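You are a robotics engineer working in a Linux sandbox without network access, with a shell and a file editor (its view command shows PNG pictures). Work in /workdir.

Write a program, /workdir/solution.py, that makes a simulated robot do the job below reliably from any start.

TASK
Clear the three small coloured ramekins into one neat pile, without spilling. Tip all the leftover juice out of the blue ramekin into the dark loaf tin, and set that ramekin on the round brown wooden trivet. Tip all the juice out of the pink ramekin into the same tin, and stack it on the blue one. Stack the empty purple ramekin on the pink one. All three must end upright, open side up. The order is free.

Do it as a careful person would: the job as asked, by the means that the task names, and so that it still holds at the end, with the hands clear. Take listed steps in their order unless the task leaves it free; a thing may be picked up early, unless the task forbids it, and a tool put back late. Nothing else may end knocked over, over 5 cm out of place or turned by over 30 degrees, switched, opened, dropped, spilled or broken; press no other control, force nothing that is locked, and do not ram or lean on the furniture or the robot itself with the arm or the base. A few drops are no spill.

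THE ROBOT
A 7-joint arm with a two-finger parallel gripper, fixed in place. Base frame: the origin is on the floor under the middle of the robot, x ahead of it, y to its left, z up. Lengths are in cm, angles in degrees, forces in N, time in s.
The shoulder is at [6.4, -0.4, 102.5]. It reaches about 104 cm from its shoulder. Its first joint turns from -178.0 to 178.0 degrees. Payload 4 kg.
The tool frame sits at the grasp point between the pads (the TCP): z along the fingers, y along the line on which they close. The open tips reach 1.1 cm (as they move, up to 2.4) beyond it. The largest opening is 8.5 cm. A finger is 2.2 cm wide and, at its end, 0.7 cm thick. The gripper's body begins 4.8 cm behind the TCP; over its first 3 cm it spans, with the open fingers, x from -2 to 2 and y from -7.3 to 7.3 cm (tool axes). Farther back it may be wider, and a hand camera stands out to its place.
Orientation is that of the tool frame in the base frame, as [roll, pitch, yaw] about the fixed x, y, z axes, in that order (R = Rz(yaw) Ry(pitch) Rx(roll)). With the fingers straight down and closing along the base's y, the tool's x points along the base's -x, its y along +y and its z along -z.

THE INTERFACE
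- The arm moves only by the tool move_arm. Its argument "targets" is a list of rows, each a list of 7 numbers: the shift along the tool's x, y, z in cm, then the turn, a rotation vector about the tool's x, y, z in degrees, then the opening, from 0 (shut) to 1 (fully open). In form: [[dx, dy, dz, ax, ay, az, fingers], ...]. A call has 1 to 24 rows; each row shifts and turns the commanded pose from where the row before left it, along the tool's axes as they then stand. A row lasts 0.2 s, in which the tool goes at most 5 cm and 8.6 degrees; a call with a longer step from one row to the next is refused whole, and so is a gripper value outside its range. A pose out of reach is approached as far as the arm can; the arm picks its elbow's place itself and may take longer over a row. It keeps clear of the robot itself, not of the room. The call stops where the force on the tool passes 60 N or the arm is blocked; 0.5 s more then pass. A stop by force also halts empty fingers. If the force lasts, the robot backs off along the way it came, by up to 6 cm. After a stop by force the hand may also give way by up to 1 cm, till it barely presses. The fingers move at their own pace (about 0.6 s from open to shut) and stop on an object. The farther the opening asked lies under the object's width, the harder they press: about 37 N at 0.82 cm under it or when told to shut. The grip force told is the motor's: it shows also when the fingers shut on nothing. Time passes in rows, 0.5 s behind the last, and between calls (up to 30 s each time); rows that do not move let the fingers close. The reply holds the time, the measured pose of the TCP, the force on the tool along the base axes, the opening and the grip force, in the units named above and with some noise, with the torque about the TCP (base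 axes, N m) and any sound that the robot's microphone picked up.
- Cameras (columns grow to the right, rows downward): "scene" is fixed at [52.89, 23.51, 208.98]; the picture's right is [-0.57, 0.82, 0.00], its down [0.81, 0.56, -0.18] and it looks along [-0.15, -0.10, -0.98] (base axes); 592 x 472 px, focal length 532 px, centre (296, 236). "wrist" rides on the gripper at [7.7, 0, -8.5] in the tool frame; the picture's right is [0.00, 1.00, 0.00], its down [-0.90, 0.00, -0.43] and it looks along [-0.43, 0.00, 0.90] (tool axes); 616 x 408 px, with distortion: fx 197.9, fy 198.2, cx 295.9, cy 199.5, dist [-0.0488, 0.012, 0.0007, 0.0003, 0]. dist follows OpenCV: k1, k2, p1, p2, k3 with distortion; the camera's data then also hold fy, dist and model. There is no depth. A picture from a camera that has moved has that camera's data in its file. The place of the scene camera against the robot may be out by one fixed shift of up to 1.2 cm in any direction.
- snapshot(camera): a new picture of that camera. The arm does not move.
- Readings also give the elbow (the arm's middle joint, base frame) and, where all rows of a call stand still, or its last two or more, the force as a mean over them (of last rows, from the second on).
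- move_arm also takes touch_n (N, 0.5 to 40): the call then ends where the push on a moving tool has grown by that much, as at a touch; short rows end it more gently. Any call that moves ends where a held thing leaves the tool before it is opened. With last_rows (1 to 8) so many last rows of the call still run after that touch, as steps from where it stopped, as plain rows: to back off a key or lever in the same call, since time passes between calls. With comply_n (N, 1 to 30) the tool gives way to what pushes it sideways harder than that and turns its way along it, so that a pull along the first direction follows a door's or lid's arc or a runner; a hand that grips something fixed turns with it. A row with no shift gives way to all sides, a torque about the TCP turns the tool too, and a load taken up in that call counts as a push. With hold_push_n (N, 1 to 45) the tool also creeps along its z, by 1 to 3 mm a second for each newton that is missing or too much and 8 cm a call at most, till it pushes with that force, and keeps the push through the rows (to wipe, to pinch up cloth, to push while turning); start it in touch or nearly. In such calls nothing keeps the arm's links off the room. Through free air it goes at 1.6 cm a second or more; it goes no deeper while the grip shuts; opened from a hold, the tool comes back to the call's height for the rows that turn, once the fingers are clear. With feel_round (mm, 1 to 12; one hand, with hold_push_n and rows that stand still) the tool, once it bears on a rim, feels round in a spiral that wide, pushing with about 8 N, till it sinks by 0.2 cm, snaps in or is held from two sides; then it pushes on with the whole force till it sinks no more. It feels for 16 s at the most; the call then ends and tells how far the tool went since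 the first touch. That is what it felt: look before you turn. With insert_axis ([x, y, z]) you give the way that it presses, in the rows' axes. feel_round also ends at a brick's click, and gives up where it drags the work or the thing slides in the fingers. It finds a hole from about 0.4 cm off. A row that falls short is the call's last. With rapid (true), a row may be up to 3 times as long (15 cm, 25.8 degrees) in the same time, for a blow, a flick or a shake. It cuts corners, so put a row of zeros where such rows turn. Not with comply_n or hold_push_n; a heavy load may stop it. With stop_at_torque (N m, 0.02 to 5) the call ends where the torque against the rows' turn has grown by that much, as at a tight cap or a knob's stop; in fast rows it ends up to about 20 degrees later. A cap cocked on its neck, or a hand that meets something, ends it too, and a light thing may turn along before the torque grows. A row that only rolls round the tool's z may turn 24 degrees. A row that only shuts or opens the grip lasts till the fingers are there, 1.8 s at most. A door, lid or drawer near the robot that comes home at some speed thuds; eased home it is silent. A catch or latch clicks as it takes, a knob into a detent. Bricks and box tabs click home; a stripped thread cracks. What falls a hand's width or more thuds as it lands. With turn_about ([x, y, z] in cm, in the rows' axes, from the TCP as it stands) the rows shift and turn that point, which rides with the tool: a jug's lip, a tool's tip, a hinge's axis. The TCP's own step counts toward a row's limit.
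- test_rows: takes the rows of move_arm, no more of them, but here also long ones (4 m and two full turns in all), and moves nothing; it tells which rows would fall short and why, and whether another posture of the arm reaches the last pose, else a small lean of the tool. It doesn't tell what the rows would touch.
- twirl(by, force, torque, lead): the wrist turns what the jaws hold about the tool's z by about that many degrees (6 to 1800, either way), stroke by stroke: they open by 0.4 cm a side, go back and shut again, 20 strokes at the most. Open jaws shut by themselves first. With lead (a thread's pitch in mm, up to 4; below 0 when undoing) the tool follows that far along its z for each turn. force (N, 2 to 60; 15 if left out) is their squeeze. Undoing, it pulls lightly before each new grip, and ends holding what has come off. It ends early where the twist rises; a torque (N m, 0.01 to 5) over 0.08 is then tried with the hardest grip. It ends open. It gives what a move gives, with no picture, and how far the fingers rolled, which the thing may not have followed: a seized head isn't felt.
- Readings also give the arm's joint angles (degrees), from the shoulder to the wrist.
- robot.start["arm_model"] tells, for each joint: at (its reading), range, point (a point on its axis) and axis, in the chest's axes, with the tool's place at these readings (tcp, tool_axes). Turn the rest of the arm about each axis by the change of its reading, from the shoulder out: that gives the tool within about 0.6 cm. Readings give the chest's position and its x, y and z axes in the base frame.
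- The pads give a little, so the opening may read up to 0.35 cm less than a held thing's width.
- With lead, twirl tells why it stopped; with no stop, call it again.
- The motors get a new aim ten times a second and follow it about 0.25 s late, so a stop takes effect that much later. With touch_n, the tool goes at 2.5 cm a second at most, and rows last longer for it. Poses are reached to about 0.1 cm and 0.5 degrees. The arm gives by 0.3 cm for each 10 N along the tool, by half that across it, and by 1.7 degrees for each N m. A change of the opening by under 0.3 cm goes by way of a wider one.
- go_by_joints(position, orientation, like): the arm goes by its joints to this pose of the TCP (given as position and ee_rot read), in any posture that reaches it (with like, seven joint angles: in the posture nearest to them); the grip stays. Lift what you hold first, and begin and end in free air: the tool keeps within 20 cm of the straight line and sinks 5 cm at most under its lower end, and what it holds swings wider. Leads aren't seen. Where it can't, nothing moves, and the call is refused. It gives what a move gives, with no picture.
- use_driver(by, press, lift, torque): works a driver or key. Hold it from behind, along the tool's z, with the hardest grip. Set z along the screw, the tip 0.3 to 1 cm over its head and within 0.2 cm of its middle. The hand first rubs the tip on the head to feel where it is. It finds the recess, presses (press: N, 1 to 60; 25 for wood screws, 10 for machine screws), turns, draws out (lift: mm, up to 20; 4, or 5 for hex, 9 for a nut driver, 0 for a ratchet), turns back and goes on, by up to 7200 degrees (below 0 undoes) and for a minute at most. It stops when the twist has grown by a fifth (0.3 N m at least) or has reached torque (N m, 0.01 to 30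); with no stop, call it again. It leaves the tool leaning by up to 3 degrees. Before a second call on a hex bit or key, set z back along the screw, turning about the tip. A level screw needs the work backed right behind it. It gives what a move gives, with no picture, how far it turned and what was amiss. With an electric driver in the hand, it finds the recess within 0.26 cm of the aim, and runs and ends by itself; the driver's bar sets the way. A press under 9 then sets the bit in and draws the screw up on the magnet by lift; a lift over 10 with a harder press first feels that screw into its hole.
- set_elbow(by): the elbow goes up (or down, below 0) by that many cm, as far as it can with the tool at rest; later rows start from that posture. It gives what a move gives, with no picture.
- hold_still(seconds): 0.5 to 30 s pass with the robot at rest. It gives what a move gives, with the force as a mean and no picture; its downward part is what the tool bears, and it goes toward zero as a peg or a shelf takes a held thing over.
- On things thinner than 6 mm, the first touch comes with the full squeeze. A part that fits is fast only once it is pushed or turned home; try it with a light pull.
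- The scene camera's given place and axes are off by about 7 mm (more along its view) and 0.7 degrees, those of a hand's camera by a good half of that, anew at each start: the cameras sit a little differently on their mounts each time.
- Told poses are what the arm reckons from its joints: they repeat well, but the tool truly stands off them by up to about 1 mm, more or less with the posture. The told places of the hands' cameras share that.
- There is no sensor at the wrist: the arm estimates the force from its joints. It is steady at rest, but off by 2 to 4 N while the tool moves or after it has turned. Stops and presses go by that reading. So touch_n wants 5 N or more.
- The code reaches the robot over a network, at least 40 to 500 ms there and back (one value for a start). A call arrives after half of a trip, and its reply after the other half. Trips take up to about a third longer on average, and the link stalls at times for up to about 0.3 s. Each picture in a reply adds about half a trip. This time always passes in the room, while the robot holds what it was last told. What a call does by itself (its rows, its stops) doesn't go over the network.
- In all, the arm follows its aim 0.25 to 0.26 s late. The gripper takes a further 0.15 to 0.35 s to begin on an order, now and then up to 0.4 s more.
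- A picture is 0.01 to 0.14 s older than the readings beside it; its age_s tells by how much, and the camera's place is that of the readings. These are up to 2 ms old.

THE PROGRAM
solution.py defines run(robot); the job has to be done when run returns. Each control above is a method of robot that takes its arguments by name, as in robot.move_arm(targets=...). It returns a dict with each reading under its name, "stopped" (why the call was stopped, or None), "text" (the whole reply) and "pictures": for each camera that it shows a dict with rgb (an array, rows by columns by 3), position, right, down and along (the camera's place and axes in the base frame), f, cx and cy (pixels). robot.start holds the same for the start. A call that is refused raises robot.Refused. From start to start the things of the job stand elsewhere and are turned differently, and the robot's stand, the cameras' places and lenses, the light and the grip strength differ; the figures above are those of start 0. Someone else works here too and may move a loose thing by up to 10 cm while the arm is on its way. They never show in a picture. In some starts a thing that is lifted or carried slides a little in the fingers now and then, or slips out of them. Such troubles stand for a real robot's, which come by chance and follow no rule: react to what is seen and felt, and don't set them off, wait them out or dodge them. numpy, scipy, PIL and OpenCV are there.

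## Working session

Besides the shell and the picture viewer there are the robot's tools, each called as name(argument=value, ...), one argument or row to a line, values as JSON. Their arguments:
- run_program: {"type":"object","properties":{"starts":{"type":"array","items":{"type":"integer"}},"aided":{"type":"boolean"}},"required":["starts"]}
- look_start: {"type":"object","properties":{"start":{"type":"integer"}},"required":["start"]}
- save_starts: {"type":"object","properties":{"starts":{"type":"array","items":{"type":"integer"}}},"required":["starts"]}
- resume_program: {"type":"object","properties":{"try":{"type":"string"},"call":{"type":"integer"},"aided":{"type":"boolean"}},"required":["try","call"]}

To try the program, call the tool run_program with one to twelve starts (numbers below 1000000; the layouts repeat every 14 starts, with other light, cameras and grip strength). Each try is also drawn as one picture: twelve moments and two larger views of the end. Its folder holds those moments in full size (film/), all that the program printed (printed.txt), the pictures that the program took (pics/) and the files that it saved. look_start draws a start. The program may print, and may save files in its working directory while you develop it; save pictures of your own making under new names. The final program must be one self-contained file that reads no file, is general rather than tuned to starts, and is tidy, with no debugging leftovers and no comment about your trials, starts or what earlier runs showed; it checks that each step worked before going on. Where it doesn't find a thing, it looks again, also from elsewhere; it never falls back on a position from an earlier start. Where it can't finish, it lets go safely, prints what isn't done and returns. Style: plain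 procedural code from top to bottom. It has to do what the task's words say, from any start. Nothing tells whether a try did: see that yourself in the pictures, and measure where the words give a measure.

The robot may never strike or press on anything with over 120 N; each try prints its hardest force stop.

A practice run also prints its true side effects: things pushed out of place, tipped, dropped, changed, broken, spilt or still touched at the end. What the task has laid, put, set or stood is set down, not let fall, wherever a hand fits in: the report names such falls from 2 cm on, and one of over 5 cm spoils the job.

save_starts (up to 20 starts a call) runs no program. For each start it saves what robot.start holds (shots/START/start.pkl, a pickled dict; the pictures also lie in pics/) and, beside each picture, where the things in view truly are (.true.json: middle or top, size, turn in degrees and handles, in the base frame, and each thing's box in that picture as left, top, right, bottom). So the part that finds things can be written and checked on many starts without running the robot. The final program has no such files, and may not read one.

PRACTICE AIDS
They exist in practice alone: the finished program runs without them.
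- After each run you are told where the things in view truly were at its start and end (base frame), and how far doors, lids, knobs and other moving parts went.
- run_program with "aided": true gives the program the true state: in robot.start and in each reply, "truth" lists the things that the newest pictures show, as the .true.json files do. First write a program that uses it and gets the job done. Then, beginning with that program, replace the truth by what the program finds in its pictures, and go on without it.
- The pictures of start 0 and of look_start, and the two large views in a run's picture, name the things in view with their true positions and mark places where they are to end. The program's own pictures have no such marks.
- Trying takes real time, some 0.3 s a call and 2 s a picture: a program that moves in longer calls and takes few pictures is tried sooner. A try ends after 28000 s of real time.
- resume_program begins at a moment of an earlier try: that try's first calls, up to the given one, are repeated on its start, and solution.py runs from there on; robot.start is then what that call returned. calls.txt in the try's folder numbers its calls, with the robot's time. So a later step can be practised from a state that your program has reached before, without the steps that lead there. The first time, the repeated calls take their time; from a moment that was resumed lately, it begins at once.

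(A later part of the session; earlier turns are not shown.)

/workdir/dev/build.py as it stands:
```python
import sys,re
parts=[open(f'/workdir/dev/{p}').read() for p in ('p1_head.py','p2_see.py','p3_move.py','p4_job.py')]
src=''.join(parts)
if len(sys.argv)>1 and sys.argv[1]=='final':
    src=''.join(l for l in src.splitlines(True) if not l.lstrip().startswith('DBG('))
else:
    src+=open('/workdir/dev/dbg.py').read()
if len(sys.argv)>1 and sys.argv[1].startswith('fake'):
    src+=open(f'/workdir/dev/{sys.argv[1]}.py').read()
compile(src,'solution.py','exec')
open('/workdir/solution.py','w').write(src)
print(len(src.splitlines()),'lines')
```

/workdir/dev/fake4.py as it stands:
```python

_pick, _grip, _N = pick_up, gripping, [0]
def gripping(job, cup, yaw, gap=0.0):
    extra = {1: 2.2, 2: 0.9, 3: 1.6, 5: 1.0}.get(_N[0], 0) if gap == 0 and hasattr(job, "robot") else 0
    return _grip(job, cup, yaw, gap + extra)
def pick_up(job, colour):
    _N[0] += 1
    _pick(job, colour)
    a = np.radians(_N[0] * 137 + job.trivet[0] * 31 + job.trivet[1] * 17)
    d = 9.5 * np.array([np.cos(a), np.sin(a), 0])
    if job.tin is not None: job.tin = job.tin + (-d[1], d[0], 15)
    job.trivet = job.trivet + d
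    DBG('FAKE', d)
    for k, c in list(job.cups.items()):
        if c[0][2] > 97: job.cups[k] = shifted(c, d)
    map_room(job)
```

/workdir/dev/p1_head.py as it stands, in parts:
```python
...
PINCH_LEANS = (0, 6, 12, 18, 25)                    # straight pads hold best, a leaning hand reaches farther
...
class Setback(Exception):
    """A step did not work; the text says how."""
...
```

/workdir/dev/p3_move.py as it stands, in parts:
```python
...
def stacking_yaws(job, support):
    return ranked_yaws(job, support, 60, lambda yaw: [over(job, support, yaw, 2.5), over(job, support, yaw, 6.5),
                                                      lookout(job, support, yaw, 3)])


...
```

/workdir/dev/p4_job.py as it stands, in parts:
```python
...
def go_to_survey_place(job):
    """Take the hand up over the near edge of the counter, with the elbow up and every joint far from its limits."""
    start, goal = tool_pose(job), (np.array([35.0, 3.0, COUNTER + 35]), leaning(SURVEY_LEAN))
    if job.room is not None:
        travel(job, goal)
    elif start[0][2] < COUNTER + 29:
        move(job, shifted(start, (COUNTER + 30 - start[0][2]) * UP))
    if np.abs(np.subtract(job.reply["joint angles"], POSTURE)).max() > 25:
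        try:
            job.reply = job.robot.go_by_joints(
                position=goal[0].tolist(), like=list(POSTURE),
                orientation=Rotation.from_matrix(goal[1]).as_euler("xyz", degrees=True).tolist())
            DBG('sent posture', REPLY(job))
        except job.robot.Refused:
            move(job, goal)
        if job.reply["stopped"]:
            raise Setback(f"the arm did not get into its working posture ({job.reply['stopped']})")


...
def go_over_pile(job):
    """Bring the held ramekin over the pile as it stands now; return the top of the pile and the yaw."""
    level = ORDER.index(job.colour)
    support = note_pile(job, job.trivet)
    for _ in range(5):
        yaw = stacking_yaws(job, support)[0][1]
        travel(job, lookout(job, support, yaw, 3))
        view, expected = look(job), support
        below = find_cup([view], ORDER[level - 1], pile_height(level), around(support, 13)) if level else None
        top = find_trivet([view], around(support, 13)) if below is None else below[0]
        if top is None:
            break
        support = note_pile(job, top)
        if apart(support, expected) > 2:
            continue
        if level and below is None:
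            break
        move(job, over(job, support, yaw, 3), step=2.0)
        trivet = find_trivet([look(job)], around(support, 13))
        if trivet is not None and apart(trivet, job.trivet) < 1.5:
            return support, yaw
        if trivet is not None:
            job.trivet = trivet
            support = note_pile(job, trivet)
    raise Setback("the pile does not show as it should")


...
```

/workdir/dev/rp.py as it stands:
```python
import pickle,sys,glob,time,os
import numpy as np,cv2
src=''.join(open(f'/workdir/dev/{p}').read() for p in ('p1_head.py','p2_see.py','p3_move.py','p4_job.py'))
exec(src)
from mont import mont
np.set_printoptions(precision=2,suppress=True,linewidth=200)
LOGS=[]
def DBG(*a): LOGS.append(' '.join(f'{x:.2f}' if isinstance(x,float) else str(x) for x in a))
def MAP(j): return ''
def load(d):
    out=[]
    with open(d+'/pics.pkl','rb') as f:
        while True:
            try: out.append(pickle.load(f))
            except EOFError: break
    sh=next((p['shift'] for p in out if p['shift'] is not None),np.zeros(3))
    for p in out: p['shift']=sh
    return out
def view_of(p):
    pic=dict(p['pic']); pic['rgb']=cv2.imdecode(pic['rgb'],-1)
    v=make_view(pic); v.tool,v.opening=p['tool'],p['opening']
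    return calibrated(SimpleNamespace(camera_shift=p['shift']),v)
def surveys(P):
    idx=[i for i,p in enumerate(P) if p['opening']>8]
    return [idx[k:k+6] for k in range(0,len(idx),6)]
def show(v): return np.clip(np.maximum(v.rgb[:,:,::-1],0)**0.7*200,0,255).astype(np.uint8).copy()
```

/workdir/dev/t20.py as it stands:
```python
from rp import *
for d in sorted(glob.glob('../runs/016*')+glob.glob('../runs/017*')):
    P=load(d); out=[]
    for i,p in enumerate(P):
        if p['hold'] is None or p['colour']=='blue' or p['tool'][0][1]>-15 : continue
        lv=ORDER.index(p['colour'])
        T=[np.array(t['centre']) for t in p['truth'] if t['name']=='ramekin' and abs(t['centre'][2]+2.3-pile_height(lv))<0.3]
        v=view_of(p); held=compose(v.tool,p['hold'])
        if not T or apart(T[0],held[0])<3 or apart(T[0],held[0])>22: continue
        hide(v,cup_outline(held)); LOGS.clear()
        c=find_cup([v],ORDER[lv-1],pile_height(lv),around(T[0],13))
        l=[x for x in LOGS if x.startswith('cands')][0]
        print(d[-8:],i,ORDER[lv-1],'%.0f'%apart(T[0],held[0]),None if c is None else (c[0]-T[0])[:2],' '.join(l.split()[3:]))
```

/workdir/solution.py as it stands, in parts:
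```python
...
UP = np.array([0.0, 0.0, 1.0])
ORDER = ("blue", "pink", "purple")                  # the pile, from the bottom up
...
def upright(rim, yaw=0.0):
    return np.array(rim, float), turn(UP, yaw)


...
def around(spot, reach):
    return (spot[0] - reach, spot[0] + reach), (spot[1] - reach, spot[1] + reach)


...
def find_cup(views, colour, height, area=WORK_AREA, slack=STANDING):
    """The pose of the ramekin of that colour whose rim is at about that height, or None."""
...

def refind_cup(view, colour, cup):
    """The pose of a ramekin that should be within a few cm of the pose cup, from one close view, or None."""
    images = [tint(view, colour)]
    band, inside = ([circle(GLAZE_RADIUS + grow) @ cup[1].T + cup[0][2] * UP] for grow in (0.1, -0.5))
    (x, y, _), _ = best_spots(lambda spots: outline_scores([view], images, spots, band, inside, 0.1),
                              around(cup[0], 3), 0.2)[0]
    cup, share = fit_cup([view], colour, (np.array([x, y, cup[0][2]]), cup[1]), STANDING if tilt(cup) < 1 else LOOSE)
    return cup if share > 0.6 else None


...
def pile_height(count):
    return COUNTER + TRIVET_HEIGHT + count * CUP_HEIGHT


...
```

```bash
cd /workdir/dev; python3 - <<'E'
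def sub(path, old, new):
    s=open(path).read(); assert s.count(old)==1,(path,old,s.count(old)); open(path,'w').write(s.replace(old,new))
H,S,M,J=(f'{p}.py' for p in ('p1_head','p2_see','p3_move','p4_job'))
sub(S,'''def refind_cup(view, colour, cup):
    """The pose of a ramekin that should be within a few cm of the pose cup, from one close view, or None."""''','''def refind_cup(view, colour, cup, reach=3):
    """The pose of a ramekin that should be within reach of the pose cup, from one close view, or None."""''')
sub(S,"around(cup[0], 3), 0.2)[0]","around(cup[0], reach), 0.2)[0]")
sub(J,"find_cup([view], ORDER[level - 1], pile_height(level), around(support, 13)) if level else None","refind_cup(view, ORDER[level - 1], upright(support), 13) if level else None")
sub('t20.py',"c=find_cup([v],ORDER[lv-1],pile_height(lv),around(T[0],13))","c=refind_cup(v,ORDER[lv-1],upright(T[0]+2.3*UP),13)")
sub('t20.py',"startswith('cands')][0]","startswith('fit')][:1]")
sub('t20.py',"' '.join(l.split()[3:]))","l[0].split()[-2] if l else '', end=' ; ')")
E
python3 t20.py | sed 's/  */ /g'; cd ..; python3 dev/build.py fake4; cat >> dev/fake4.py <<'E'
POSTURE_LIMIT = 8
E
python3 - <<'E'
s=open('/workdir/solution.py').read(); assert s.count('POSTURE)).max() > 25')==1
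open('/workdir/solution.py','w').write(s.replace('POSTURE)).max() > 25','POSTURE)).max() > 14'))
E
```

```text
start113 28 blue 11 [-0.02 -0.06] 1.00 ; start113 41 pink 10 [-0. 0.08] 1.00 ; start116 38 blue 10 [-0.08 -0.07] 1.00 ; start116 51 pink 10 [-0.03 -0.07] 1.00 ; start119 28 blue 10 [0.04 0.07] 1.00 ; start119 47 pink 15 None ; start119 48 pink 10 [-0.02 0.03] 1.00 ; _start48 28 blue 10 [-0.03 -0.02] 1.00 ; _start48 41 pink 10 [0.03 0.05] 1.00 ; _start51 30 blue 10 [0.04 0.05] 1.00 ; _start51 43 pink 10 [ 0.04 -0.02] 1.00 ; _start55 28 blue 10 [0.04 0.02] 0.99 ; _start55 41 pink 10 [0.08 0. ] 1.00 ; _start55 43 pink 10 [ 0.08 -0. ] 1.00 ; start116 64 blue 17 [-0.03 -0.05] 1.00 ; start116 113 blue 13 [-0.06 -0.01] 1.00 ; start116 114 blue 10 [ 0.02 -0.09] 0.99 ; start116 127 pink 19 [ 0.03 -0.04] 1.00 ; start116 128 pink 10 [-0.01 -0.07] 1.00 ; _start47 47 blue 17 [-0.02 0.12] 0.97 ; _start47 48 blue 10 [0.06 0.14] 1.00 ; _start47 61 pink 6 [0.09 0.06] 1.00 ; _start47 62 pink 10 [0.04 0.11] 1.00 ; _start52 47 blue 10 [ 0. -0.08] 1.00 ; _start52 48 blue 10 [-0.05 0.04] 1.00 ; _start52 61 pink 17 None ; _start52 80 blue 4 None ; _start52 113 blue 13 [-0.02 0.13] 1.00 ; _start52 114 blue 10 [-0.14 0.02] 1.00 ; _start52 127 pink 19 [-0.14 0.08] 1.00 ; _start52 128 pink 10 [-0.14 0.02] 1.00 ; _start56 55 blue 13 [-0.09 -0.03] 0.99 ; _start56 56 blue 10 [-0.06 0.02] 1.00 ; _start56 84 pink 6 [-0.03 -0.19] 1.00 ; _start56 85 pink 10 [-0.05 -0.08] 1.00 ; 1003 lines
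```

run_program(
  starts=[52,116,55,49],
  aided=true,
)

```text
start 52: the program ran to its end; ended at 527 s after 249 calls; force stops 0; side effects: none; picture: runs/018_start52/film.png
truly, at the start (base frame, cm): ramekin middle [59.4, 4.7, 93.3], turned 31.0 degrees; loaf tin middle [47.9, 31.5, 94.5], turned 3.0 degrees; wood slice trivet top [58.0, -32.0, 92.8], turned -90.0 degrees; ramekin middle [43.1, 2.0, 93.3], turned 46.0 degrees; ramekin middle [57.4, -10.8, 93.3], turned 131.0 degrees; wood slice trivet middle [58.0, -32.0, 91.9], turned -90.0 degrees; lid middle [75.3, -13.5, 114.1], turned -152.0 degrees
truly, at the end (base frame, cm): ramekin middle [57.9, -32.2, 95.1], turned 5.0 degrees; loaf tin middle [47.9, 31.5, 94.5], turned 3.0 degrees; ramekin middle [57.8, -32.4, 99.7], turned 52.0 degrees; ramekin middle [57.8, -32.4, 104.3], turned 158.0 degrees; lid middle [75.3, -13.5, 114.1], turned -152.0 degrees; orange bottle cap middle [79.3, 12.3, 108.5], turned 178.0 degrees; cream carton middle [75.3, -13.5, 102.6], turned -152.0 degrees; orange bottle cap middle [84.0, 18.4, 108.5], turned -128.0 degrees; small milk bottle middle [79.3, 12.3, 100.0], turned 178.0 degrees; small milk bottle middle [84.0, 18.4, 100.0], turned -128.0 degrees; wood slice trivet middle [58.0, -32.0, 91.9], turned -90.0 degrees
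truly, parts that move: top right drawer unit drawer slides from 0 (shut) to 475 (open) mm: 0 at the start, 0 to 0 on the way, 0 at the end; blender speed dial turns from 0 (shut) to 170 (open) degrees: 0 at the start, 0 to 0 on the way, 0 at the end
Setback: the blue ramekin has slid in the fingers.
Setback: the pink ramekin slipped out of the fingers.
Setback: the hand did not get where it was sent (out of reach).
Setback: the hand did not get where it was sent (out of reach).
Done: the juice is in the tin and the three ramekins are piled on the trivet.

start 116: the program ran to its end; ended at 559 s after 215 calls; force stops 0; side effects: none; picture: runs/018_start116/film.png
truly, at the start (base frame, cm): ramekin middle [69.4, -7.1, 93.3], turned -86.0 degrees; loaf tin middle [66.0, 32.7, 94.5], turned 162.0 degrees; wood slice trivet top [63.0, -27.0, 92.8], turned -90.0 degrees; ramekin middle [47.9, 9.6, 93.3], turned -154.0 degrees; ramekin middle [52.6, -7.9, 93.3], turned 174.0 degrees
truly, at the end (base frame, cm): ramekin middle [63.2, -27.2, 95.1], turned -111.0 degrees; loaf tin middle [66.0, 32.7, 94.5], turned 162.0 degrees; ramekin middle [63.2, -27.2, 99.7], turned 168.0 degrees; ramekin middle [63.2, -27.1, 104.3], turned -172.0 degrees; lid middle [80.3, -8.5, 114.1], turned -152.0 degrees; cream carton middle [80.3, -8.5, 102.6], turned -152.0 degrees; orange bottle cap middle [84.3, 17.3, 108.5], turned 178.0 degrees; small milk bottle middle [84.3, 17.3, 100.0], turned 178.0 degrees; orange bottle cap middle [89.0, 23.4, 108.5], turned -128.0 degrees; wood slice trivet middle [63.0, -27.0, 91.9], turned -90.0 degrees
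truly, parts that move: blender speed dial turns from 0 (shut) to 170 (open) degrees: 0 at the start, 0 to 0 on the way, 0 at the end
Setback: the blue ramekin has slid in the fingers.
Setback: the blue ramekin slipped out of the fingers.
Setback: the blue ramekin has slid in the fingers.
Done: the juice is in the tin and the three ramekins are piled on the trivet.

start 55: the program ran to its end; ended at 628 s after 269 calls; force stops 0; side effects: none; picture: runs/018_start55/film.png
truly, at the start (base frame, cm): ramekin middle [75.8, 1.3, 93.3], turned 32.0 degrees; loaf tin middle [54.6, 18.7, 94.5], turned -90.0 degrees; wood slice trivet top [58.0, -32.0, 92.8], turned -90.0 degrees; ramekin middle [53.6, -0.9, 93.3], turned 92.0 degrees; ramekin middle [45.8, -13.2, 93.3], turned 58.0 degrees
truly, at the end (base frame, cm): ramekin middle [58.1, -32.4, 95.1], turned -65.0 degrees; loaf tin middle [54.6, 18.7, 94.5], turned -90.0 degrees; ramekin middle [58.0, -32.4, 99.7], turned 16.0 degrees; ramekin middle [58.0, -32.4, 104.3], turned 90.0 degrees; lid middle [75.3, -13.5, 114.1], turned -152.0 degrees; orange bottle cap middle [79.3, 12.3, 108.5], turned 178.0 degrees; cream carton middle [75.3, -13.5, 102.6], turned -152.0 degrees; orange bottle cap middle [84.0, 18.3, 108.5], turned -128.0 degrees; small milk bottle middle [79.3, 12.3, 100.0], turned 178.0 degrees; small milk bottle middle [84.0, 18.3, 100.0], turned -128.0 degrees; wood slice trivet middle [58.0, -32.0, 91.9], turned -90.0 degrees
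truly, parts that move: blender speed dial turns from 0 (shut) to 170 (open) degrees: 0 at the start, 0 to 0 on the way, 0 at the end
Setback: the blue ramekin has slid in the fingers.
Setback: the pink ramekin has slid in the fingers.
Setback: the hand did not get where it was sent (out of reach).
Setback: the hand did not get where it was sent (out of reach).
Setback: the purple ramekin is no longer where it was.
Done: the juice is in the tin and the three ramekins are piled on the trivet.

start 49: the program ran to its end; ended at 464 s after 219 calls; force stops 0; side effects: none; picture: runs/018_start49/film.png
truly, at the start (base frame, cm): ramekin middle [70.4, -4.9, 93.3], turned 166.0 degrees; loaf tin middle [44.9, 21.7, 94.5], turned 161.0 degrees; wood slice trivet top [53.0, -37.0, 92.8], turned -90.0 degrees; ramekin middle [43.5, -14.6, 93.3], turned 9.0 degrees; ramekin middle [38.2, -33.9, 93.3], turned -105.0 degrees; orange bottle cap middle [74.3, 7.3, 108.5], turned 178.0 degrees; orange bottle cap middle [79.0, 13.4, 108.5], turned -128.0 degrees; small milk bottle middle [74.3, 7.3, 100.0], turned 178.0 degrees; small milk bottle middle [79.0, 13.4, 100.0], turned -128.0 degrees
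truly, at the end (base frame, cm): ramekin middle [53.0, -37.3, 95.1], turned 57.0 degrees; loaf tin middle [44.9, 21.7, 94.5], turned 161.0 degrees; wood slice trivet top [53.0, -37.0, 92.8], turned -90.0 degrees; ramekin middle [52.9, -37.4, 99.7], turned 12.0 degrees; ramekin middle [52.9, -37.5, 104.3], turned -64.0 degrees; lid middle [70.3, -18.5, 114.1], turned -152.0 degrees; orange bottle cap middle [74.3, 7.3, 108.5], turned 178.0 degrees; orange bottle cap middle [79.0, 13.4, 108.5], turned -128.0 degrees; cream carton middle [70.3, -18.5, 102.6], turned -152.0 degrees; small milk bottle middle [74.3, 7.3, 100.0], turned 178.0 degrees; small milk bottle middle [79.0, 13.4, 100.0], turned -128.0 degrees; orange bottle cap middle [85.8, 12.2, 94.1], turned -165.0 degrees
truly, parts that move: blender speed dial turns from 0 (shut) to 170 (open) degrees: 0 at the start, 0 to 0 on the way, 0 at the end
Setback: the blue ramekin has slid in the fingers.
Setback: the pink ramekin has slid in the fingers.
Setback: the hand did not get where it was sent (stopped in row 6: the force on the tool changed by as much as was asked; the commanded pose now lies on the row's line, as far along as the tool got).
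Done: the juice is in the tin and the three ramekins are piled on the trivet.
```

```bash
cd /workdir; for s in 52 55 49; do echo == $s; grep -n "^grip\|SETBACK\|^FAKE\|^aside\|sent posture" runs/018_start$s/log.txt | sed 's/  */ /g; s/F=\[[^]]*\]//' | cut -c1-110; done; n=$(grep -n "SETBACK the hand" runs/018_start49/log.txt | cut -d: -f1); sed -n "$((n-8)),$((n+3))p" runs/018_start49/log.txt | sed 's/  */ /g' | cut -c1-230; grep "^survey" runs/018_start49/log.txt | sed 's/  */ /g' | cut -c1-230; grep -h -B2 "out of reach" runs/018_start5[25]/log.txt | grep sent | cut -c1-150
```

```text
== 52
2:sent posture t=7.8 p=[34.99, 3.01, 126.0] op=8.51  q=[4, -18, -3, 86, 2, 87, -7] el=142 
43:grip blue 1 0 5.19 3.11 [ 3.11 6.01 9.07 12.11 15.82 4.13 7.01 10.03 13.12 16.82]
61:SETBACK the blue ramekin has slid in the fingers
63:aside [59.45 4.86 91.01] 5.19
115:grip blue 1 0 5.14 3.08 [ 3.08 5.98 9.05 12.1 15.81 4.08 6.97 10. 13.1 16.81]
133:FAKE [-1.26 9.42 0. ]
236:grip pink 1 0 3.13 3.65 [ 3.65 6.26 9.17 12.23 15.89 4.7 7.3 10.19 13.25 16.91]
251:SETBACK the pink ramekin slipped out of the fingers
295:grip pink 1 0 3.16 3.62 [ 3.62 6.23 9.14 12.21 15.89 4.72 7.31 10.21 13.25 16.92]
313:FAKE [9.18 2.46 0. ]
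348:SETBACK the hand did not get where it was sent (out of reach)
350:aside [59.53 4.82 91.01] 5.14
365:sent posture t=316.5 p=[35.0, 3.04, 126.03] op=2.21  q=[4, -18, -4, 86, 2, 87, -7] el=142 
403:grip pink 1 0 5.21 2.85 [ 2.85 5.61 8.62 11.78 15.59 3.87 6.63 9.63 12.79 16.6 ]
421:FAKE [-8.39 4.46 0. ]
490:grip purple 1 0 -11.66 5.48 [ 5.48 6.45 8.85 11.83 15.6 6.51 7.48 9.88 12.84 16.61]
508:FAKE [ 3.09 -8.98 0. ]
514:SETBACK the hand did not get where it was sent (out of reach)
516:aside [ 57.57 -10.65 90.99] -11.67
562:grip purple 1 0 -11.53 5.53 [ 5.53 6.49 8.89 11.86 15.62 6.57 7.53 9.92 12.88 16.63]
580:FAKE [3.86 8.68 0. ]
== 55
2:sent posture t=8.3 p=[35.01, 3.01, 125.98] op=8.53  q=[2, -18, -4, 86, 1, 87, -6] el=142 
42:grip blue 1 6 71.07 7.58 [11.76 11.18 11.41 13.32 16.24 33.99 15.59 15.03 15.56 18.1 ]
65:SETBACK the blue ramekin has slid in the fingers
67:aside [75.95 1.31 91.01] 71.07
120:grip blue 1 6 71.00 7.05 [10.91 10.65 11.12 13.13 16.16 33.69 15.07 14.46 15.32 17.9 ]
138:FAKE [-0.7 9.47 0. ]
241:grip pink -1 0 -1.13 4.70 [ 5.34 7.87 10.7 13.81 17.43 4.7 7.3 10.17 13.27 16.91]
260:SETBACK the pink ramekin has slid in the fingers
262:aside [53.77 -0.96 90.97] -1.15
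312:grip pink -1 0 -1.18 4.69 [ 5.33 7.87 10.7 13.83 17.46 4.69 7.3 10.17 13.27 16.91]
330:FAKE [9.31 1.91 0. ]
365:SETBACK the hand did not get where it was sent (out of reach)
367:aside [53.98 -0.98 90.97] -1.17
419:grip pink -1 0 -1.24 3.72 [ 4.34 7.1 10.07 13.26 17.11 3.72 6.51 9.51 12.7 16.55]
439:FAKE [-8.11 4.95 0. ]
507:grip purple 1 0 -18.39 5.65 [ 5.65 6.49 8.85 11.8 15.59 6.7 7.52 9.88 12.83 16.6 ]
525:FAKE [ 2.55 -9.15 0. ]
531:SETBACK the hand did not get where it was sent (out of reach)
533:aside [ 46.02 -13.3 91.01] -18.39
579:grip purple 1 0 -18.31 5.63 [ 5.63 6.46 8.83 11.79 15.58 6.67 7.5 9.86 12.81 16.59]
584:SETBACK the purple ramekin is no longer where it was
588:sent posture t=537.7 p=[35.03, 2.96, 126.01] op=2.6  q=[4, -18, -3, 86, 2, 87, -7] el=143 
620:grip purple 1 0 -20.92 5.63 [ 5.63 6.46 8.83 11.79 15.58 6.63 7.46 9.83 12.8 16.59]
638:FAKE [-8.95 -3.19 0. ]
== 49
2:sent posture t=8.8 p=[35.04, 3.0, 125.99] op=8.53  q=[2, -18, -4, 86, 1, 87, -6] el=142 
43:grip blue 1 0 75.78 6.77 [ 6.77 9.41 10.62 13.15 16.63 27.89 12.79 13.3 15.46 18.28]
62:SETBACK the blue ramekin has slid in the fingers
64:aside [70.38 -4.75 91. ] 75.78
116:grip blue 1 0 75.88 6.99 [ 6.99 9.41 11.36 13.76 17.33 27.62 12.89 13.49 15.63 18.33]
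140:FAKE [-7.8 -5.42 0. ]
259:grip pink 1 0 -21.08 4.43 [ 4.43 7.26 10.21 13.26 17.05 5. 7.83 10.86 13.9 17.67]
277:SETBACK the pink ramekin has slid in the fingers
279:aside [ 43.51 -14.45 90.98] -21.08
330:grip pink 1 0 -20.87 3.56 [ 3.56 6.38 9.3 12.34 16.07 4.63 7.43 10.35 13.39 17.1 ]
348:FAKE [-5.95 7.4 0. ]
462:grip purple 1 0 -46.18 3.47 [ 3.47 5.93 8.69 11.8 15.61 4.44 6.9 9.67 12.78 16.6 ]
472:SETBACK the hand did not get where it was sent (stopped in row 6: the force on the tool changed by as much
509:grip purple 1 0 -33.93 3.46 [ 3.46 5.92 8.68 11.79 15.6 4.44 6.9 9.67 12.78 16.6 ]
527:FAKE [6.97 6.45 0. ]
568:sent posture t=452.7 p=[35.03, 2.99, 126.0] op=2.21  q=[1, -18, -4, 86, 1, 87, -5] el=143 
gap (6.86 0)
sent 16 {} t=376.7 p=[41.13, -30.63, 100.92] op=2.55 F=[-0.6, -0.6, 0.1] q=[-27, 24, 18, 84, -4, 74, -2] el=141 
PIC 60 ram[53.0, -37.3, 95.1]0 loa[44.9, 21.7, 94.5]0 woo[53.0, -37.0, 92.8] ram[52.9, -37.4, 99.7]0 ram[38.2, -33.9, 93.3]0
fit purple [ 37.93 -33.83 95.63] [ 0.08 -0.03 0.03 -0.03 0.13 0.35] 1.00 0.33
gap (5.40 0)
sent 2 {} t=378.1 p=[41.02, -31.02, 99.09] op=2.55 F=[1.0, -1.4, -0.4] q=[-27, 25, 18, 86, -3, 70, -2] el=141 
gap (1.80 0)
sent 9 {touch_n: 10} t=379.9 p=[40.99, -30.9, 98.07] op=2.55 F=[-2.1, 0.1, 2.0] q=[-27, 25, 18, 88, -3, 69, -2] el=141 STOP stopped in row 6: the force on the tool changed by as much as was asked; the commanded pose now lies on th
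SETBACK the hand did not get where it was sent (stopped in row 6: the force on the tool changed by as much as was asked; the commanded pose now lies on the row's line, as far along as the tool got)
sent 2 {} t=381.4 p=[40.99, -30.91, 98.08] op=2.16 F=[0.4, 0.3, -1.6] q=[-27, 25, 18, 88, -3, 69, -2] el=141 
gap (4.79 0)
sent 8 {} t=383.6 p=[40.91, -30.94, 104.6] op=2.16 F=[-1.3, 0.9, -1.0] q=[-27, 22, 18, 79, -3, 80, -2] el=141 
survey blue [ 45.12 21.25 160. ] [ 53. -36.6 92.8] {blue: ([70.37 -4.75 95.6 ] 0.11), pink: ([ 43.5 -14.44 95.6 ] 0.09), purple: ([ 38.24 -33.63 95.59] 0.07)} 
survey blue [ 45. 21.25 160. ] [ 53. -36.6 92.8] {blue: ([70.5 -4.64 95.58] 0.13), pink: ([ 43.48 -14.42 95.59] 0.08), purple: ([ 38.22 -33.61 95.59] 0.06)} 
survey pink [ 45. 21.25 161. ] [ 53. -36.6 92.8] {blue: ([ 52.93 -37.01 97.4 ] 0.07), pink: ([ 43.5 -14.46 95.58] 0.07), purple: ([ 38.25 -33.62 95.59] 0.06)} 
survey pink [ 45. 21.25 161. ] [ 53. -36.6 92.8] {blue: ([ 52.92 -37.02 97.39] 0.09), pink: ([ 43.72 -14.38 95.58] 0.05), purple: ([ 38.23 -33.63 95.59] 0.05)} 
survey purple [ 45. 21.25 161. ] [ 53. -36.6 92.8] {pink: ([ 52.91 -37.27 101.95] 0.15), purple: ([ 38.24 -33.6 95.59] 0.05)} 
survey purple [ 45.12 21.25 161. ] [ 53. -36.6 92.8] {pink: ([ 52.93 -37.3 101.93] 0.10), purple: ([ 44.08 -25.61 95.59] 0.05)} 
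survey None [ 45. 21.25 161. ] [ 53. -36.6 92.8] {purple: ([ 52.98 -37.37 106.51] 0.23)} 
sent 4 {} t=293.4 p=[63.96, -35.55, 103.91] op=0.55 F=[-0.6, -0.3, -1.6] q=[-30, 63, 12, 1, -9, 112, 56] el=121  
SETBACK the hand did not get where it was sent (out of reach)
sent 17 {} t=429.2 p=[55.44, -43.01, 108.06] op=0.69 F=[-1.7, 1.2, -1.7] q=[-40, 59, 10, 2, -7, 116, 53] el=124  
SETBACK the hand did not get where it was sent (out of reach)
sent 4 {} t=332.8 p=[68.71, -23.31, 104.14] op=0.75 F=[-1.9, 1.1, -3.4] q=[-21, 62, 15, 2, -18, 113, -45] el=122  
SETBACK the hand did not get where it was sent (out of reach)
sent 18 {} t=477.0 p=[54.18, -43.84, 108.3] op=0.6 F=[1.0, 1.4, -2.5] q=[-41, 59, 20, 2, -18, 116, 45] el=124  
SETBACK the hand did not get where it was sent (out of reach)
```

```bash
cd /workdir; python3 - <<'E'
def sub(path, old, new):
    s=open(path).read(); assert s.count(old)==1,(path,old,s.count(old)); open(path,'w').write(s.replace(old,new))
sub('dev/p4_job.py','''        yaw = stacking_yaws(job, support)[0][1]
''','''        cost, yaw = stacking_yaws(job, support)[0]
        if cost > 50 and job.lean < max(PINCH_LEANS):
            raise Setback("the pile is out of easy reach with this pinch")
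''')
E
python3 dev/build.py; mkdir -p dev/v3; cp dev/p[1-4]_*.py dev/v3/
```

```text
989 lines
```

run_program(
  starts=[210,211,212,213,214,215,216,217,218,219,221,223],
)

```text
start 210: the program ran to its end; ended at 644 s after 333 calls; force stops 0; side effects: spilled 17 ml or g; something was spilt; picture: runs/019_start210/film.png
truly, at the start (base frame, cm): ramekin middle [71.0, -2.7, 93.3], turned 6.0 degrees; loaf tin middle [43.0, 41.7, 94.5], turned 29.0 degrees; wood slice trivet top [53.0, -32.0, 92.8], turned -90.0 degrees; ramekin middle [39.6, 4.7, 93.3], turned 154.0 degrees; ramekin middle [51.4, -11.2, 93.3], turned -146.0 degrees
truly, at the end (base frame, cm): ramekin middle [53.2, -32.3, 95.1], turned -93.0 degrees; loaf tin middle [42.7, 42.0, 94.5], turned 28.0 degrees; ramekin middle [53.3, -32.4, 99.7], turned 117.0 degrees; ramekin middle [53.3, -32.4, 104.3], turned -152.0 degrees; lid middle [70.3, -13.5, 114.1], turned -152.0 degrees; orange bottle cap middle [74.3, 12.3, 108.5], turned 178.0 degrees; cream carton middle [70.3, -13.5, 102.6], turned -152.0 degrees; orange bottle cap middle [79.0, 18.3, 108.5], turned -128.0 degrees; small milk bottle middle [74.3, 12.3, 100.0], turned 178.0 degrees; small milk bottle middle [79.0, 18.3, 100.0], turned -128.0 degrees; blender speed dial middle [89.1, -27.4, 101.2], turned to 0.0 degrees (shut 0.0, open 170.0); orange bottle cap middle [85.8, 17.1, 94.1], turned -165.0 degrees
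truly, parts that move: blender speed dial turns from 0 (shut) to 170 (open) degrees: 0 at the start, 0 to 0 on the way, 0 at the end
Setback: the pink ramekin has slid in the fingers.
Setback: the tin does not show under the ramekin.
Setback: the tin does not show under the ramekin.
Setback: the tin does not show under the ramekin.
Setback: the pink ramekin slipped out of the fingers.
Done: the juice is in the tin and the three ramekins are piled on the trivet.

start 211: the program ran to its end; ended at 263 s after 130 calls; force stops 0; side effects: none; picture: runs/019_start211/film.png
truly, at the start (base frame, cm): ramekin middle [71.0, 0.5, 93.3], turned -169.0 degrees; loaf tin middle [64.0, 20.0, 94.5], turned 16.0 degrees; wood slice trivet top [63.0, -32.0, 92.8], turned -90.0 degrees; ramekin middle [52.2, 3.7, 93.3], turned -88.0 degrees; ramekin middle [57.7, -15.3, 93.3], turned 107.0 degrees
truly, at the end (base frame, cm): ramekin middle [63.1, -32.1, 95.1], turned 163.0 degrees; loaf tin middle [64.0, 20.0, 94.5], turned 16.0 degrees; ramekin middle [63.2, -32.0, 99.7], turned -131.0 degrees; ramekin middle [63.3, -31.8, 104.3], turned 96.0 degrees; lid middle [80.3, -13.5, 114.1], turned -152.0 degrees; cream carton middle [80.3, -13.5, 102.6], turned -152.0 degrees; orange bottle cap middle [84.3, 12.3, 108.5], turned 178.0 degrees; orange bottle cap middle [89.0, 18.3, 108.5], turned -128.0 degrees; small milk bottle middle [84.3, 12.3, 100.0], turned 178.0 degrees; small milk bottle middle [89.0, 18.3, 100.0], turned -128.0 degrees; wood slice trivet middle [63.0, -32.0, 91.9], turned -90.0 degrees
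truly, parts that move: top right drawer unit drawer slides from 0 (shut) to 475 (open) mm: 0 at the start, 0 to 0 on the way, 0 at the end; blender speed dial turns from 0 (shut) to 170 (open) degrees: 0 at the start, 0 to 0 on the way, 0 at the end; second right drawer unit drawer slides from 0 (shut) to 475 (open) mm: 0 at the start, 0 to 0 on the way, 0 at the end
Done: the juice is in the tin and the three ramekins are piled on the trivet.

start 212: the program ran to its end; ended at 326 s after 157 calls; force stops 0; side effects: none; picture: runs/019_start212/film.png
truly, at the start (base frame, cm): ramekin middle [63.3, -17.6, 93.3], turned 74.0 degrees; loaf tin middle [45.3, 37.7, 94.5], turned 86.0 degrees; wood slice trivet top [58.0, -37.0, 92.8], turned -90.0 degrees; ramekin middle [45.3, 11.6, 93.3], turned -37.0 degrees; ramekin middle [58.3, -1.4, 93.3], turned -17.0 degrees; wood slice trivet middle [58.0, -37.0, 91.9], turned -90.0 degrees; lid middle [75.3, -18.5, 114.1], turned -152.0 degrees
truly, at the end (base frame, cm): ramekin middle [58.2, -37.5, 95.1], turned 49.0 degrees; loaf tin middle [45.3, 37.7, 94.5], turned 86.0 degrees; wood slice trivet top [58.0, -37.0, 92.8], turned -90.0 degrees; ramekin middle [58.3, -37.5, 99.7], turned -50.0 degrees; ramekin middle [58.1, -37.4, 104.3], turned -18.0 degrees; lid middle [75.3, -18.5, 114.1], turned -152.0 degrees; orange bottle cap middle [79.3, 7.3, 108.5], turned 178.0 degrees; cream carton middle [75.3, -18.5, 102.6], turned -152.0 degrees; orange bottle cap middle [84.0, 13.3, 108.5], turned -128.0 degrees; small milk bottle middle [79.3, 7.3, 100.0], turned 178.0 degrees; small milk bottle middle [84.0, 13.3, 100.0], turned -128.0 degrees
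truly, parts that move: top right drawer unit drawer slides from 0 (shut) to 475 (open) mm: 0 at the start, 0 to 0 on the way, 0 at the end; blender speed dial turns from 0 (shut) to 170 (open) degrees: 0 at the start, 0 to 0 on the way, 0 at the end; second right drawer unit drawer slides from 0 (shut) to 475 (open) mm: 0 at the start, 0 to 0 on the way, 0 at the end; right base cupboard door turns from 0 (shut) to 108 (open) degrees: 0 at the start, 0 to 0 on the way, 0 at the end
Setback: the pink ramekin has slid in the fingers.
Done: the juice is in the tin and the three ramekins are piled on the trivet.

start 213: the program ran to its end; ended at 569 s after 233 calls; force stops 0; side effects: none; picture: runs/019_start213/film.png
truly, at the start (base frame, cm): ramekin middle [66.2, -2.6, 93.3], turned -167.0 degrees; loaf tin middle [43.2, 28.9, 94.5], turned -35.0 degrees; wood slice trivet top [53.0, -37.0, 92.8], turned -90.0 degrees; ramekin middle [42.1, -6.2, 93.3], turned 111.0 degrees; ramekin middle [44.9, -20.0, 93.3], turned -85.0 degrees; lid middle [70.3, -18.5, 114.1], turned -152.0 degrees; orange bottle cap middle [74.3, 7.3, 108.5], turned 178.0 degrees; cream carton middle [70.3, -18.5, 102.6], turned -152.0 degrees
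truly, at the end (base frame, cm): ramekin middle [53.1, -37.4, 95.1], turned 89.0 degrees; loaf tin middle [43.2, 28.9, 94.5], turned -35.0 degrees; wood slice trivet top [53.0, -37.0, 92.8], turned -90.0 degrees; ramekin middle [53.1, -37.4, 99.7], turned 102.0 degrees; ramekin middle [53.1, -37.3, 104.3], turned -57.0 degrees; lid middle [70.3, -18.5, 114.1], turned -152.0 degrees; orange bottle cap middle [74.3, 7.3, 108.5], turned 178.0 degrees; orange bottle cap middle [79.0, 13.4, 108.5], turned -128.0 degrees; cream carton middle [70.3, -18.5, 102.6], turned -152.0 degrees; small milk bottle middle [74.3, 7.3, 100.0], turned 178.0 degrees; small milk bottle middle [79.0, 13.4, 100.0], turned -128.0 degrees; orange bottle cap middle [85.8, 12.2, 94.1], turned -165.0 degrees
truly, parts that move: blender speed dial turns from 0 (shut) to 170 (open) degrees: 0 at the start, 0 to 0 on the way, 0 at the end
Setback: the blue ramekin has slid in the fingers.
Setback: the pink ramekin slipped out of the fingers.
Done: the juice is in the tin and the three ramekins are piled on the trivet.

start 214: the program ran to its end; ended at 272 s after 131 calls; force stops 0; side effects: none; picture: runs/019_start214/film.png
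truly, at the start (base frame, cm): ramekin middle [69.4, -7.1, 93.3], turned -86.0 degrees; loaf tin middle [66.0, 32.7, 94.5], turned 162.0 degrees; wood slice trivet top [63.0, -27.0, 92.8], turned -90.0 degrees; ramekin middle [47.9, 9.6, 93.3], turned -154.0 degrees; ramekin middle [52.6, -7.9, 93.3], turned 174.0 degrees
truly, at the end (base frame, cm): ramekin middle [63.0, -27.0, 95.1], turned -104.0 degrees; loaf tin middle [66.0, 32.7, 94.5], turned 162.0 degrees; ramekin middle [63.1, -26.9, 99.7], turned 168.0 degrees; ramekin middle [63.2, -26.9, 104.3], turned -171.0 degrees; lid middle [80.3, -8.5, 114.1], turned -152.0 degrees; cream carton middle [80.3, -8.5, 102.6], turned -152.0 degrees; orange bottle cap middle [84.3, 17.3, 108.5], turned 178.0 degrees; small milk bottle middle [84.3, 17.3, 100.0], turned 178.0 degrees; orange bottle cap middle [89.0, 23.3, 108.5], turned -128.0 degrees; wood slice trivet middle [63.0, -27.0, 91.9], turned -90.0 degrees
truly, parts that move: blender speed dial turns from 0 (shut) to 170 (open) degrees: 0 at the start, 0 to 0 on the way, 0 at the end
Done: the juice is in the tin and the three ramekins are piled on the trivet.

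start 215: the program ran to its end; ended at 261 s after 129 calls; force stops 0; side effects: none; picture: runs/019_start215/film.png
truly, at the start (base frame, cm): ramekin middle [60.4, 7.6, 93.3], turned 60.0 degrees; loaf tin middle [52.5, 30.7, 94.5], turned 39.0 degrees; wood slice trivet top [53.0, -27.0, 92.8], turned -90.0 degrees; ramekin middle [47.1, 3.3, 93.3], turned -107.0 degrees; ramekin middle [55.8, -10.0, 93.3], turned -115.0 degrees; lid middle [70.3, -8.5, 114.1], turned -152.0 degrees; cream carton middle [70.3, -8.5, 102.6], turned -152.0 degrees; wood slice trivet middle [53.0, -27.0, 91.9], turned -90.0 degrees; orange bottle cap middle [74.3, 17.3, 108.5], turned 178.0 degrees
truly, at the end (base frame, cm): loaf tin middle [52.5, 30.7, 94.5], turned 39.0 degrees; ramekin middle [53.3, -27.2, 99.7], turned -137.0 degrees; ramekin middle [53.3, -27.2, 104.3], turned -164.0 degrees; lid middle [70.3, -8.5, 114.1], turned -152.0 degrees; cream carton middle [70.3, -8.5, 102.6], turned -152.0 degrees; orange bottle cap middle [74.3, 17.3, 108.5], turned 178.0 degrees; orange bottle cap middle [79.0, 23.4, 108.5], turned -128.0 degrees; small milk bottle middle [74.3, 17.3, 100.0], turned 178.0 degrees; blender speed dial middle [89.1, -22.4, 101.2], turned to 0.0 degrees (shut 0.0, open 170.0); small milk bottle middle [79.0, 23.4, 100.0], turned -128.0 degrees; wood slice trivet middle [53.0, -27.0, 91.9], turned -90.0 degrees
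truly, parts that move: blender speed dial turns from 0 (shut) to 170 (open) degrees: 0 at the start, 0 to 0 on the way, 0 at the end
Done: the juice is in the tin and the three ramekins are piled on the trivet.

start 216: the program ran to its end; ended at 300 s after 145 calls; force stops 0; side effects: none; picture: runs/019_start216/film.png
truly, at the start (base frame, cm): ramekin middle [68.2, -1.5, 93.3], turned 177.0 degrees; loaf tin middle [52.7, 17.5, 94.5], turned -13.0 degrees; wood slice trivet top [63.0, -32.0, 92.8], turned -90.0 degrees; ramekin middle [51.7, 0.4, 93.3], turned -151.0 degrees; ramekin middle [68.4, -15.5, 93.3], turned 63.0 degrees
truly, at the end (base frame, cm): ramekin middle [63.3, -32.2, 95.1], turned 162.0 degrees; loaf tin middle [52.7, 17.5, 94.5], turned -13.0 degrees; ramekin middle [63.2, -32.1, 99.7], turned -170.0 degrees; ramekin middle [63.4, -32.2, 104.3], turned 37.0 degrees; lid middle [80.3, -13.5, 114.1], turned -152.0 degrees; cream carton middle [80.3, -13.5, 102.6], turned -152.0 degrees; orange bottle cap middle [84.3, 12.3, 108.5], turned 178.0 degrees; small milk bottle middle [84.3, 12.3, 100.0], turned 178.0 degrees; orange bottle cap middle [89.0, 18.4, 108.5], turned -128.0 degrees; small milk bottle middle [89.0, 18.4, 100.0], turned -128.0 degrees; wood slice trivet middle [63.0, -32.0, 91.9], turned -90.0 degrees
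truly, parts that move: top right drawer unit drawer slides from 0 (shut) to 475 (open) mm: 0 at the start, 0 to 0 on the way, 0 at the end; second right drawer unit drawer slides from 0 (shut) to 475 (open) mm: 0 at the start, 0 to 0 on the way, 0 at the end; blender speed dial turns from 0 (shut) to 170 (open) degrees: 0 at the start, 0 to 0 on the way, 0 at the end
Setback: the purple ramekin is no longer where it was.
Done: the juice is in the tin and the three ramekins are piled on the trivet.

start 217: the program ran to its end; ended at 277 s after 129 calls; force stops 0; side effects: none; picture: runs/019_start217/film.png
truly, at the start (base frame, cm): ramekin middle [70.4, -4.9, 93.3], turned 166.0 degrees; loaf tin middle [44.9, 21.7, 94.5], turned 161.0 degrees; wood slice trivet top [53.0, -37.0, 92.8], turned -90.0 degrees; ramekin middle [43.5, -14.6, 93.3], turned 9.0 degrees; ramekin middle [38.2, -33.9, 93.3], turned -105.0 degrees; orange bottle cap middle [74.3, 7.3, 108.5], turned 178.0 degrees; orange bottle cap middle [79.0, 13.3, 108.5], turned -128.0 degrees; small milk bottle middle [74.3, 7.3, 100.0], turned 178.0 degrees; small milk bottle middle [79.0, 13.3, 100.0], turned -128.0 degrees
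truly, at the end (base frame, cm): ramekin middle [52.9, -37.4, 95.1], turned 62.0 degrees; loaf tin middle [44.9, 21.7, 94.5], turned 161.0 degrees; wood slice trivet top [53.0, -37.0, 92.8], turned -90.0 degrees; ramekin middle [52.8, -37.6, 99.7], turned 8.0 degrees; ramekin middle [52.9, -37.7, 104.3], turned -56.0 degrees; lid middle [70.3, -18.5, 114.1], turned -152.0 degrees; orange bottle cap middle [74.3, 7.3, 108.5], turned 178.0 degrees; orange bottle cap middle [79.0, 13.3, 108.5], turned -128.0 degrees; cream carton middle [70.3, -18.5, 102.6], turned -152.0 degrees; small milk bottle middle [74.3, 7.3, 100.0], turned 178.0 degrees; small milk bottle middle [79.0, 13.3, 100.0], turned -128.0 degrees; orange bottle cap middle [85.8, 12.1, 94.1], turned -165.0 degrees
truly, parts that move: blender speed dial turns from 0 (shut) to 170 (open) degrees: 0 at the start, 0 to 0 on the way, 0 at the end
Done: the juice is in the tin and the three ramekins are piled on the trivet.

start 218: the program ran to its end; ended at 313 s after 138 calls; force stops 0; side effects: none; picture: runs/019_start218/film.png
truly, at the start (base frame, cm): ramekin middle [54.1, 9.4, 93.3], turned -23.0 degrees; loaf tin middle [50.1, 27.1, 94.5], turned -167.0 degrees; wood slice trivet top [53.0, -27.0, 92.8], turned -90.0 degrees; ramekin middle [42.9, -5.5, 93.3], turned -165.0 degrees; ramekin middle [58.5, -5.2, 93.3], turned 82.0 degrees; lid middle [70.3, -8.5, 114.1], turned -152.0 degrees; orange bottle cap middle [74.3, 17.3, 108.5], turned 178.0 degrees; cream carton middle [70.3, -8.5, 102.6], turned -152.0 degrees
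truly, at the end (base frame, cm): ramekin middle [53.0, -27.3, 95.1], turned -55.0 degrees; loaf tin middle [50.1, 27.1, 94.5], turned -167.0 degrees; ramekin middle [53.1, -27.3, 99.7], turned 174.0 degrees; ramekin middle [53.2, -27.3, 104.3], turned 40.0 degrees; lid middle [70.3, -8.5, 114.1], turned -152.0 degrees; cream carton middle [70.3, -8.5, 102.6], turned -152.0 degrees; orange bottle cap middle [74.3, 17.3, 108.5], turned 178.0 degrees; orange bottle cap middle [79.0, 23.3, 108.5], turned -128.0 degrees; small milk bottle middle [74.3, 17.3, 100.0], turned 178.0 degrees; blender speed dial middle [89.1, -22.4, 101.2], turned to 0.0 degrees (shut 0.0, open 170.0); small milk bottle middle [79.0, 23.3, 100.0], turned -128.0 degrees; wood slice trivet middle [53.0, -27.0, 91.9], turned -90.0 degrees
truly, parts that move: blender speed dial turns from 0 (shut) to 170 (open) degrees: 0 at the start, 0 to 0 on the way, 0 at the end
Done: the juice is in the tin and the three ramekins are piled on the trivet.

start 219: the program ran to its end; ended at 257 s after 141 calls; force stops 0; side effects: none; picture: runs/019_start219/film.png
truly, at the start (base frame, cm): ramekin middle [73.2, 0.2, 93.3], turned 93.0 degrees; loaf tin middle [43.8, 25.0, 94.5], turned -153.0 degrees; wood slice trivet top [53.0, -32.0, 92.8], turned -90.0 degrees; ramekin middle [47.4, 6.3, 93.3], turned 90.0 degrees; ramekin middle [40.7, -17.1, 93.3], turned -92.0 degrees; lid middle [70.3, -13.5, 114.1], turned -152.0 degrees; orange bottle cap middle [74.3, 12.3, 108.5], turned 178.0 degrees; cream carton middle [70.3, -13.5, 102.6], turned -152.0 degrees
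truly, at the end (base frame, cm): ramekin middle [52.9, -32.4, 95.1], turned -9.0 degrees; loaf tin middle [43.8, 25.0, 94.5], turned -153.0 degrees; ramekin middle [52.9, -32.4, 99.7], turned 39.0 degrees; ramekin middle [53.0, -32.4, 104.3], turned -88.0 degrees; lid middle [70.3, -13.5, 114.1], turned -152.0 degrees; orange bottle cap middle [74.3, 12.3, 108.5], turned 178.0 degrees; cream carton middle [70.3, -13.5, 102.6], turned -152.0 degrees; orange bottle cap middle [79.0, 18.3, 108.5], turned -128.0 degrees; small milk bottle middle [74.3, 12.3, 100.0], turned 178.0 degrees; small milk bottle middle [79.0, 18.3, 100.0], turned -128.0 degrees; blender speed dial middle [89.1, -27.4, 101.2], turned to 0.0 degrees (shut 0.0, open 170.0); orange bottle cap middle [85.8, 17.1, 94.1], turned -165.0 degrees
truly, parts that move: blender speed dial turns from 0 (shut) to 170 (open) degrees: 0 at the start, 0 to 0 on the way, 0 at the end
Done: the juice is in the tin and the three ramekins are piled on the trivet.

start 221: the program ran to its end; ended at 535 s after 278 calls; force stops 0; side effects: none; picture: runs/019_start221/film.png
truly, at the start (base frame, cm): ramekin middle [70.6, 7.1, 93.3], turned -11.0 degrees; loaf tin middle [48.4, 30.6, 94.5], turned 171.0 degrees; wood slice trivet top [53.0, -27.0, 92.8], turned -90.0 degrees; ramekin middle [58.4, -11.0, 93.3], turned -166.0 degrees; ramekin middle [44.3, -5.9, 93.3], turned -18.0 degrees; lid middle [70.3, -8.5, 114.1], turned -152.0 degrees; wood slice trivet middle [53.0, -27.0, 91.9], turned -90.0 degrees; cream carton middle [70.3, -8.5, 102.6], turned -152.0 degrees
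truly, at the end (base frame, cm): ramekin middle [53.0, -27.3, 95.1], turned -134.0 degrees; loaf tin middle [48.4, 30.6, 94.5], turned 171.0 degrees; ramekin middle [53.0, -27.4, 99.7], turned 54.0 degrees; ramekin middle [52.9, -27.3, 104.3], turned -20.0 degrees; lid middle [70.3, -8.5, 114.1], turned -152.0 degrees; cream carton middle [70.3, -8.5, 102.6], turned -152.0 degrees; orange bottle cap middle [74.3, 17.3, 108.5], turned 178.0 degrees; orange bottle cap middle [79.0, 23.3, 108.5], turned -128.0 degrees; small milk bottle middle [74.3, 17.3, 100.0], turned 178.0 degrees; blender speed dial middle [89.1, -22.4, 101.2], turned to 0.0 degrees (shut 0.0, open 170.0); small milk bottle middle [79.0, 23.3, 100.0], turned -128.0 degrees; wood slice trivet middle [53.0, -27.0, 91.9], turned -90.0 degrees
truly, parts that move: blender speed dial turns from 0 (shut) to 170 (open) degrees: 0 at the start, 0 to 0 on the way, 0 at the end
Setback: the tin does not show under the ramekin.
Setback: the pink ramekin has slid in the fingers.
Setback: the tin does not show under the ramekin.
Setback: the purple ramekin is no longer where it was.
Done: the juice is in the tin and the three ramekins are piled on the trivet.

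start 223: the program ran to its end; ended at 276 s after 146 calls; force stops 0; side effects: none; picture: runs/019_start223/film.png
truly, at the start (base frame, cm): ramekin middle [75.8, 1.3, 93.3], turned 32.0 degrees; loaf tin middle [54.6, 18.7, 94.5], turned -90.0 degrees; wood slice trivet top [58.0, -32.0, 92.8], turned -90.0 degrees; ramekin middle [53.6, -0.9, 93.3], turned 92.0 degrees; ramekin middle [45.8, -13.2, 93.3], turned 58.0 degrees
truly, at the end (base frame, cm): ramekin middle [58.3, -32.3, 95.1], turned -75.0 degrees; loaf tin middle [54.6, 18.7, 94.5], turned -90.0 degrees; ramekin middle [58.3, -32.3, 99.7], turned 32.0 degrees; ramekin middle [58.2, -32.3, 104.3], turned 90.0 degrees; lid middle [75.3, -13.5, 114.1], turned -152.0 degrees; orange bottle cap middle [79.3, 12.3, 108.5], turned 178.0 degrees; cream carton middle [75.3, -13.5, 102.6], turned -152.0 degrees; orange bottle cap middle [84.0, 18.4, 108.5], turned -128.0 degrees; small milk bottle middle [79.3, 12.3, 100.0], turned 178.0 degrees; small milk bottle middle [84.0, 18.4, 100.0], turned -128.0 degrees; wood slice trivet middle [58.0, -32.0, 91.9], turned -90.0 degrees
truly, parts that move: blender speed dial turns from 0 (shut) to 170 (open) degrees: 0 at the start, 0 to 0 on the way, 0 at the end
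Setback: the purple ramekin is no longer where it was.
Done: the juice is in the tin and the three ramekins are piled on the trivet.
```

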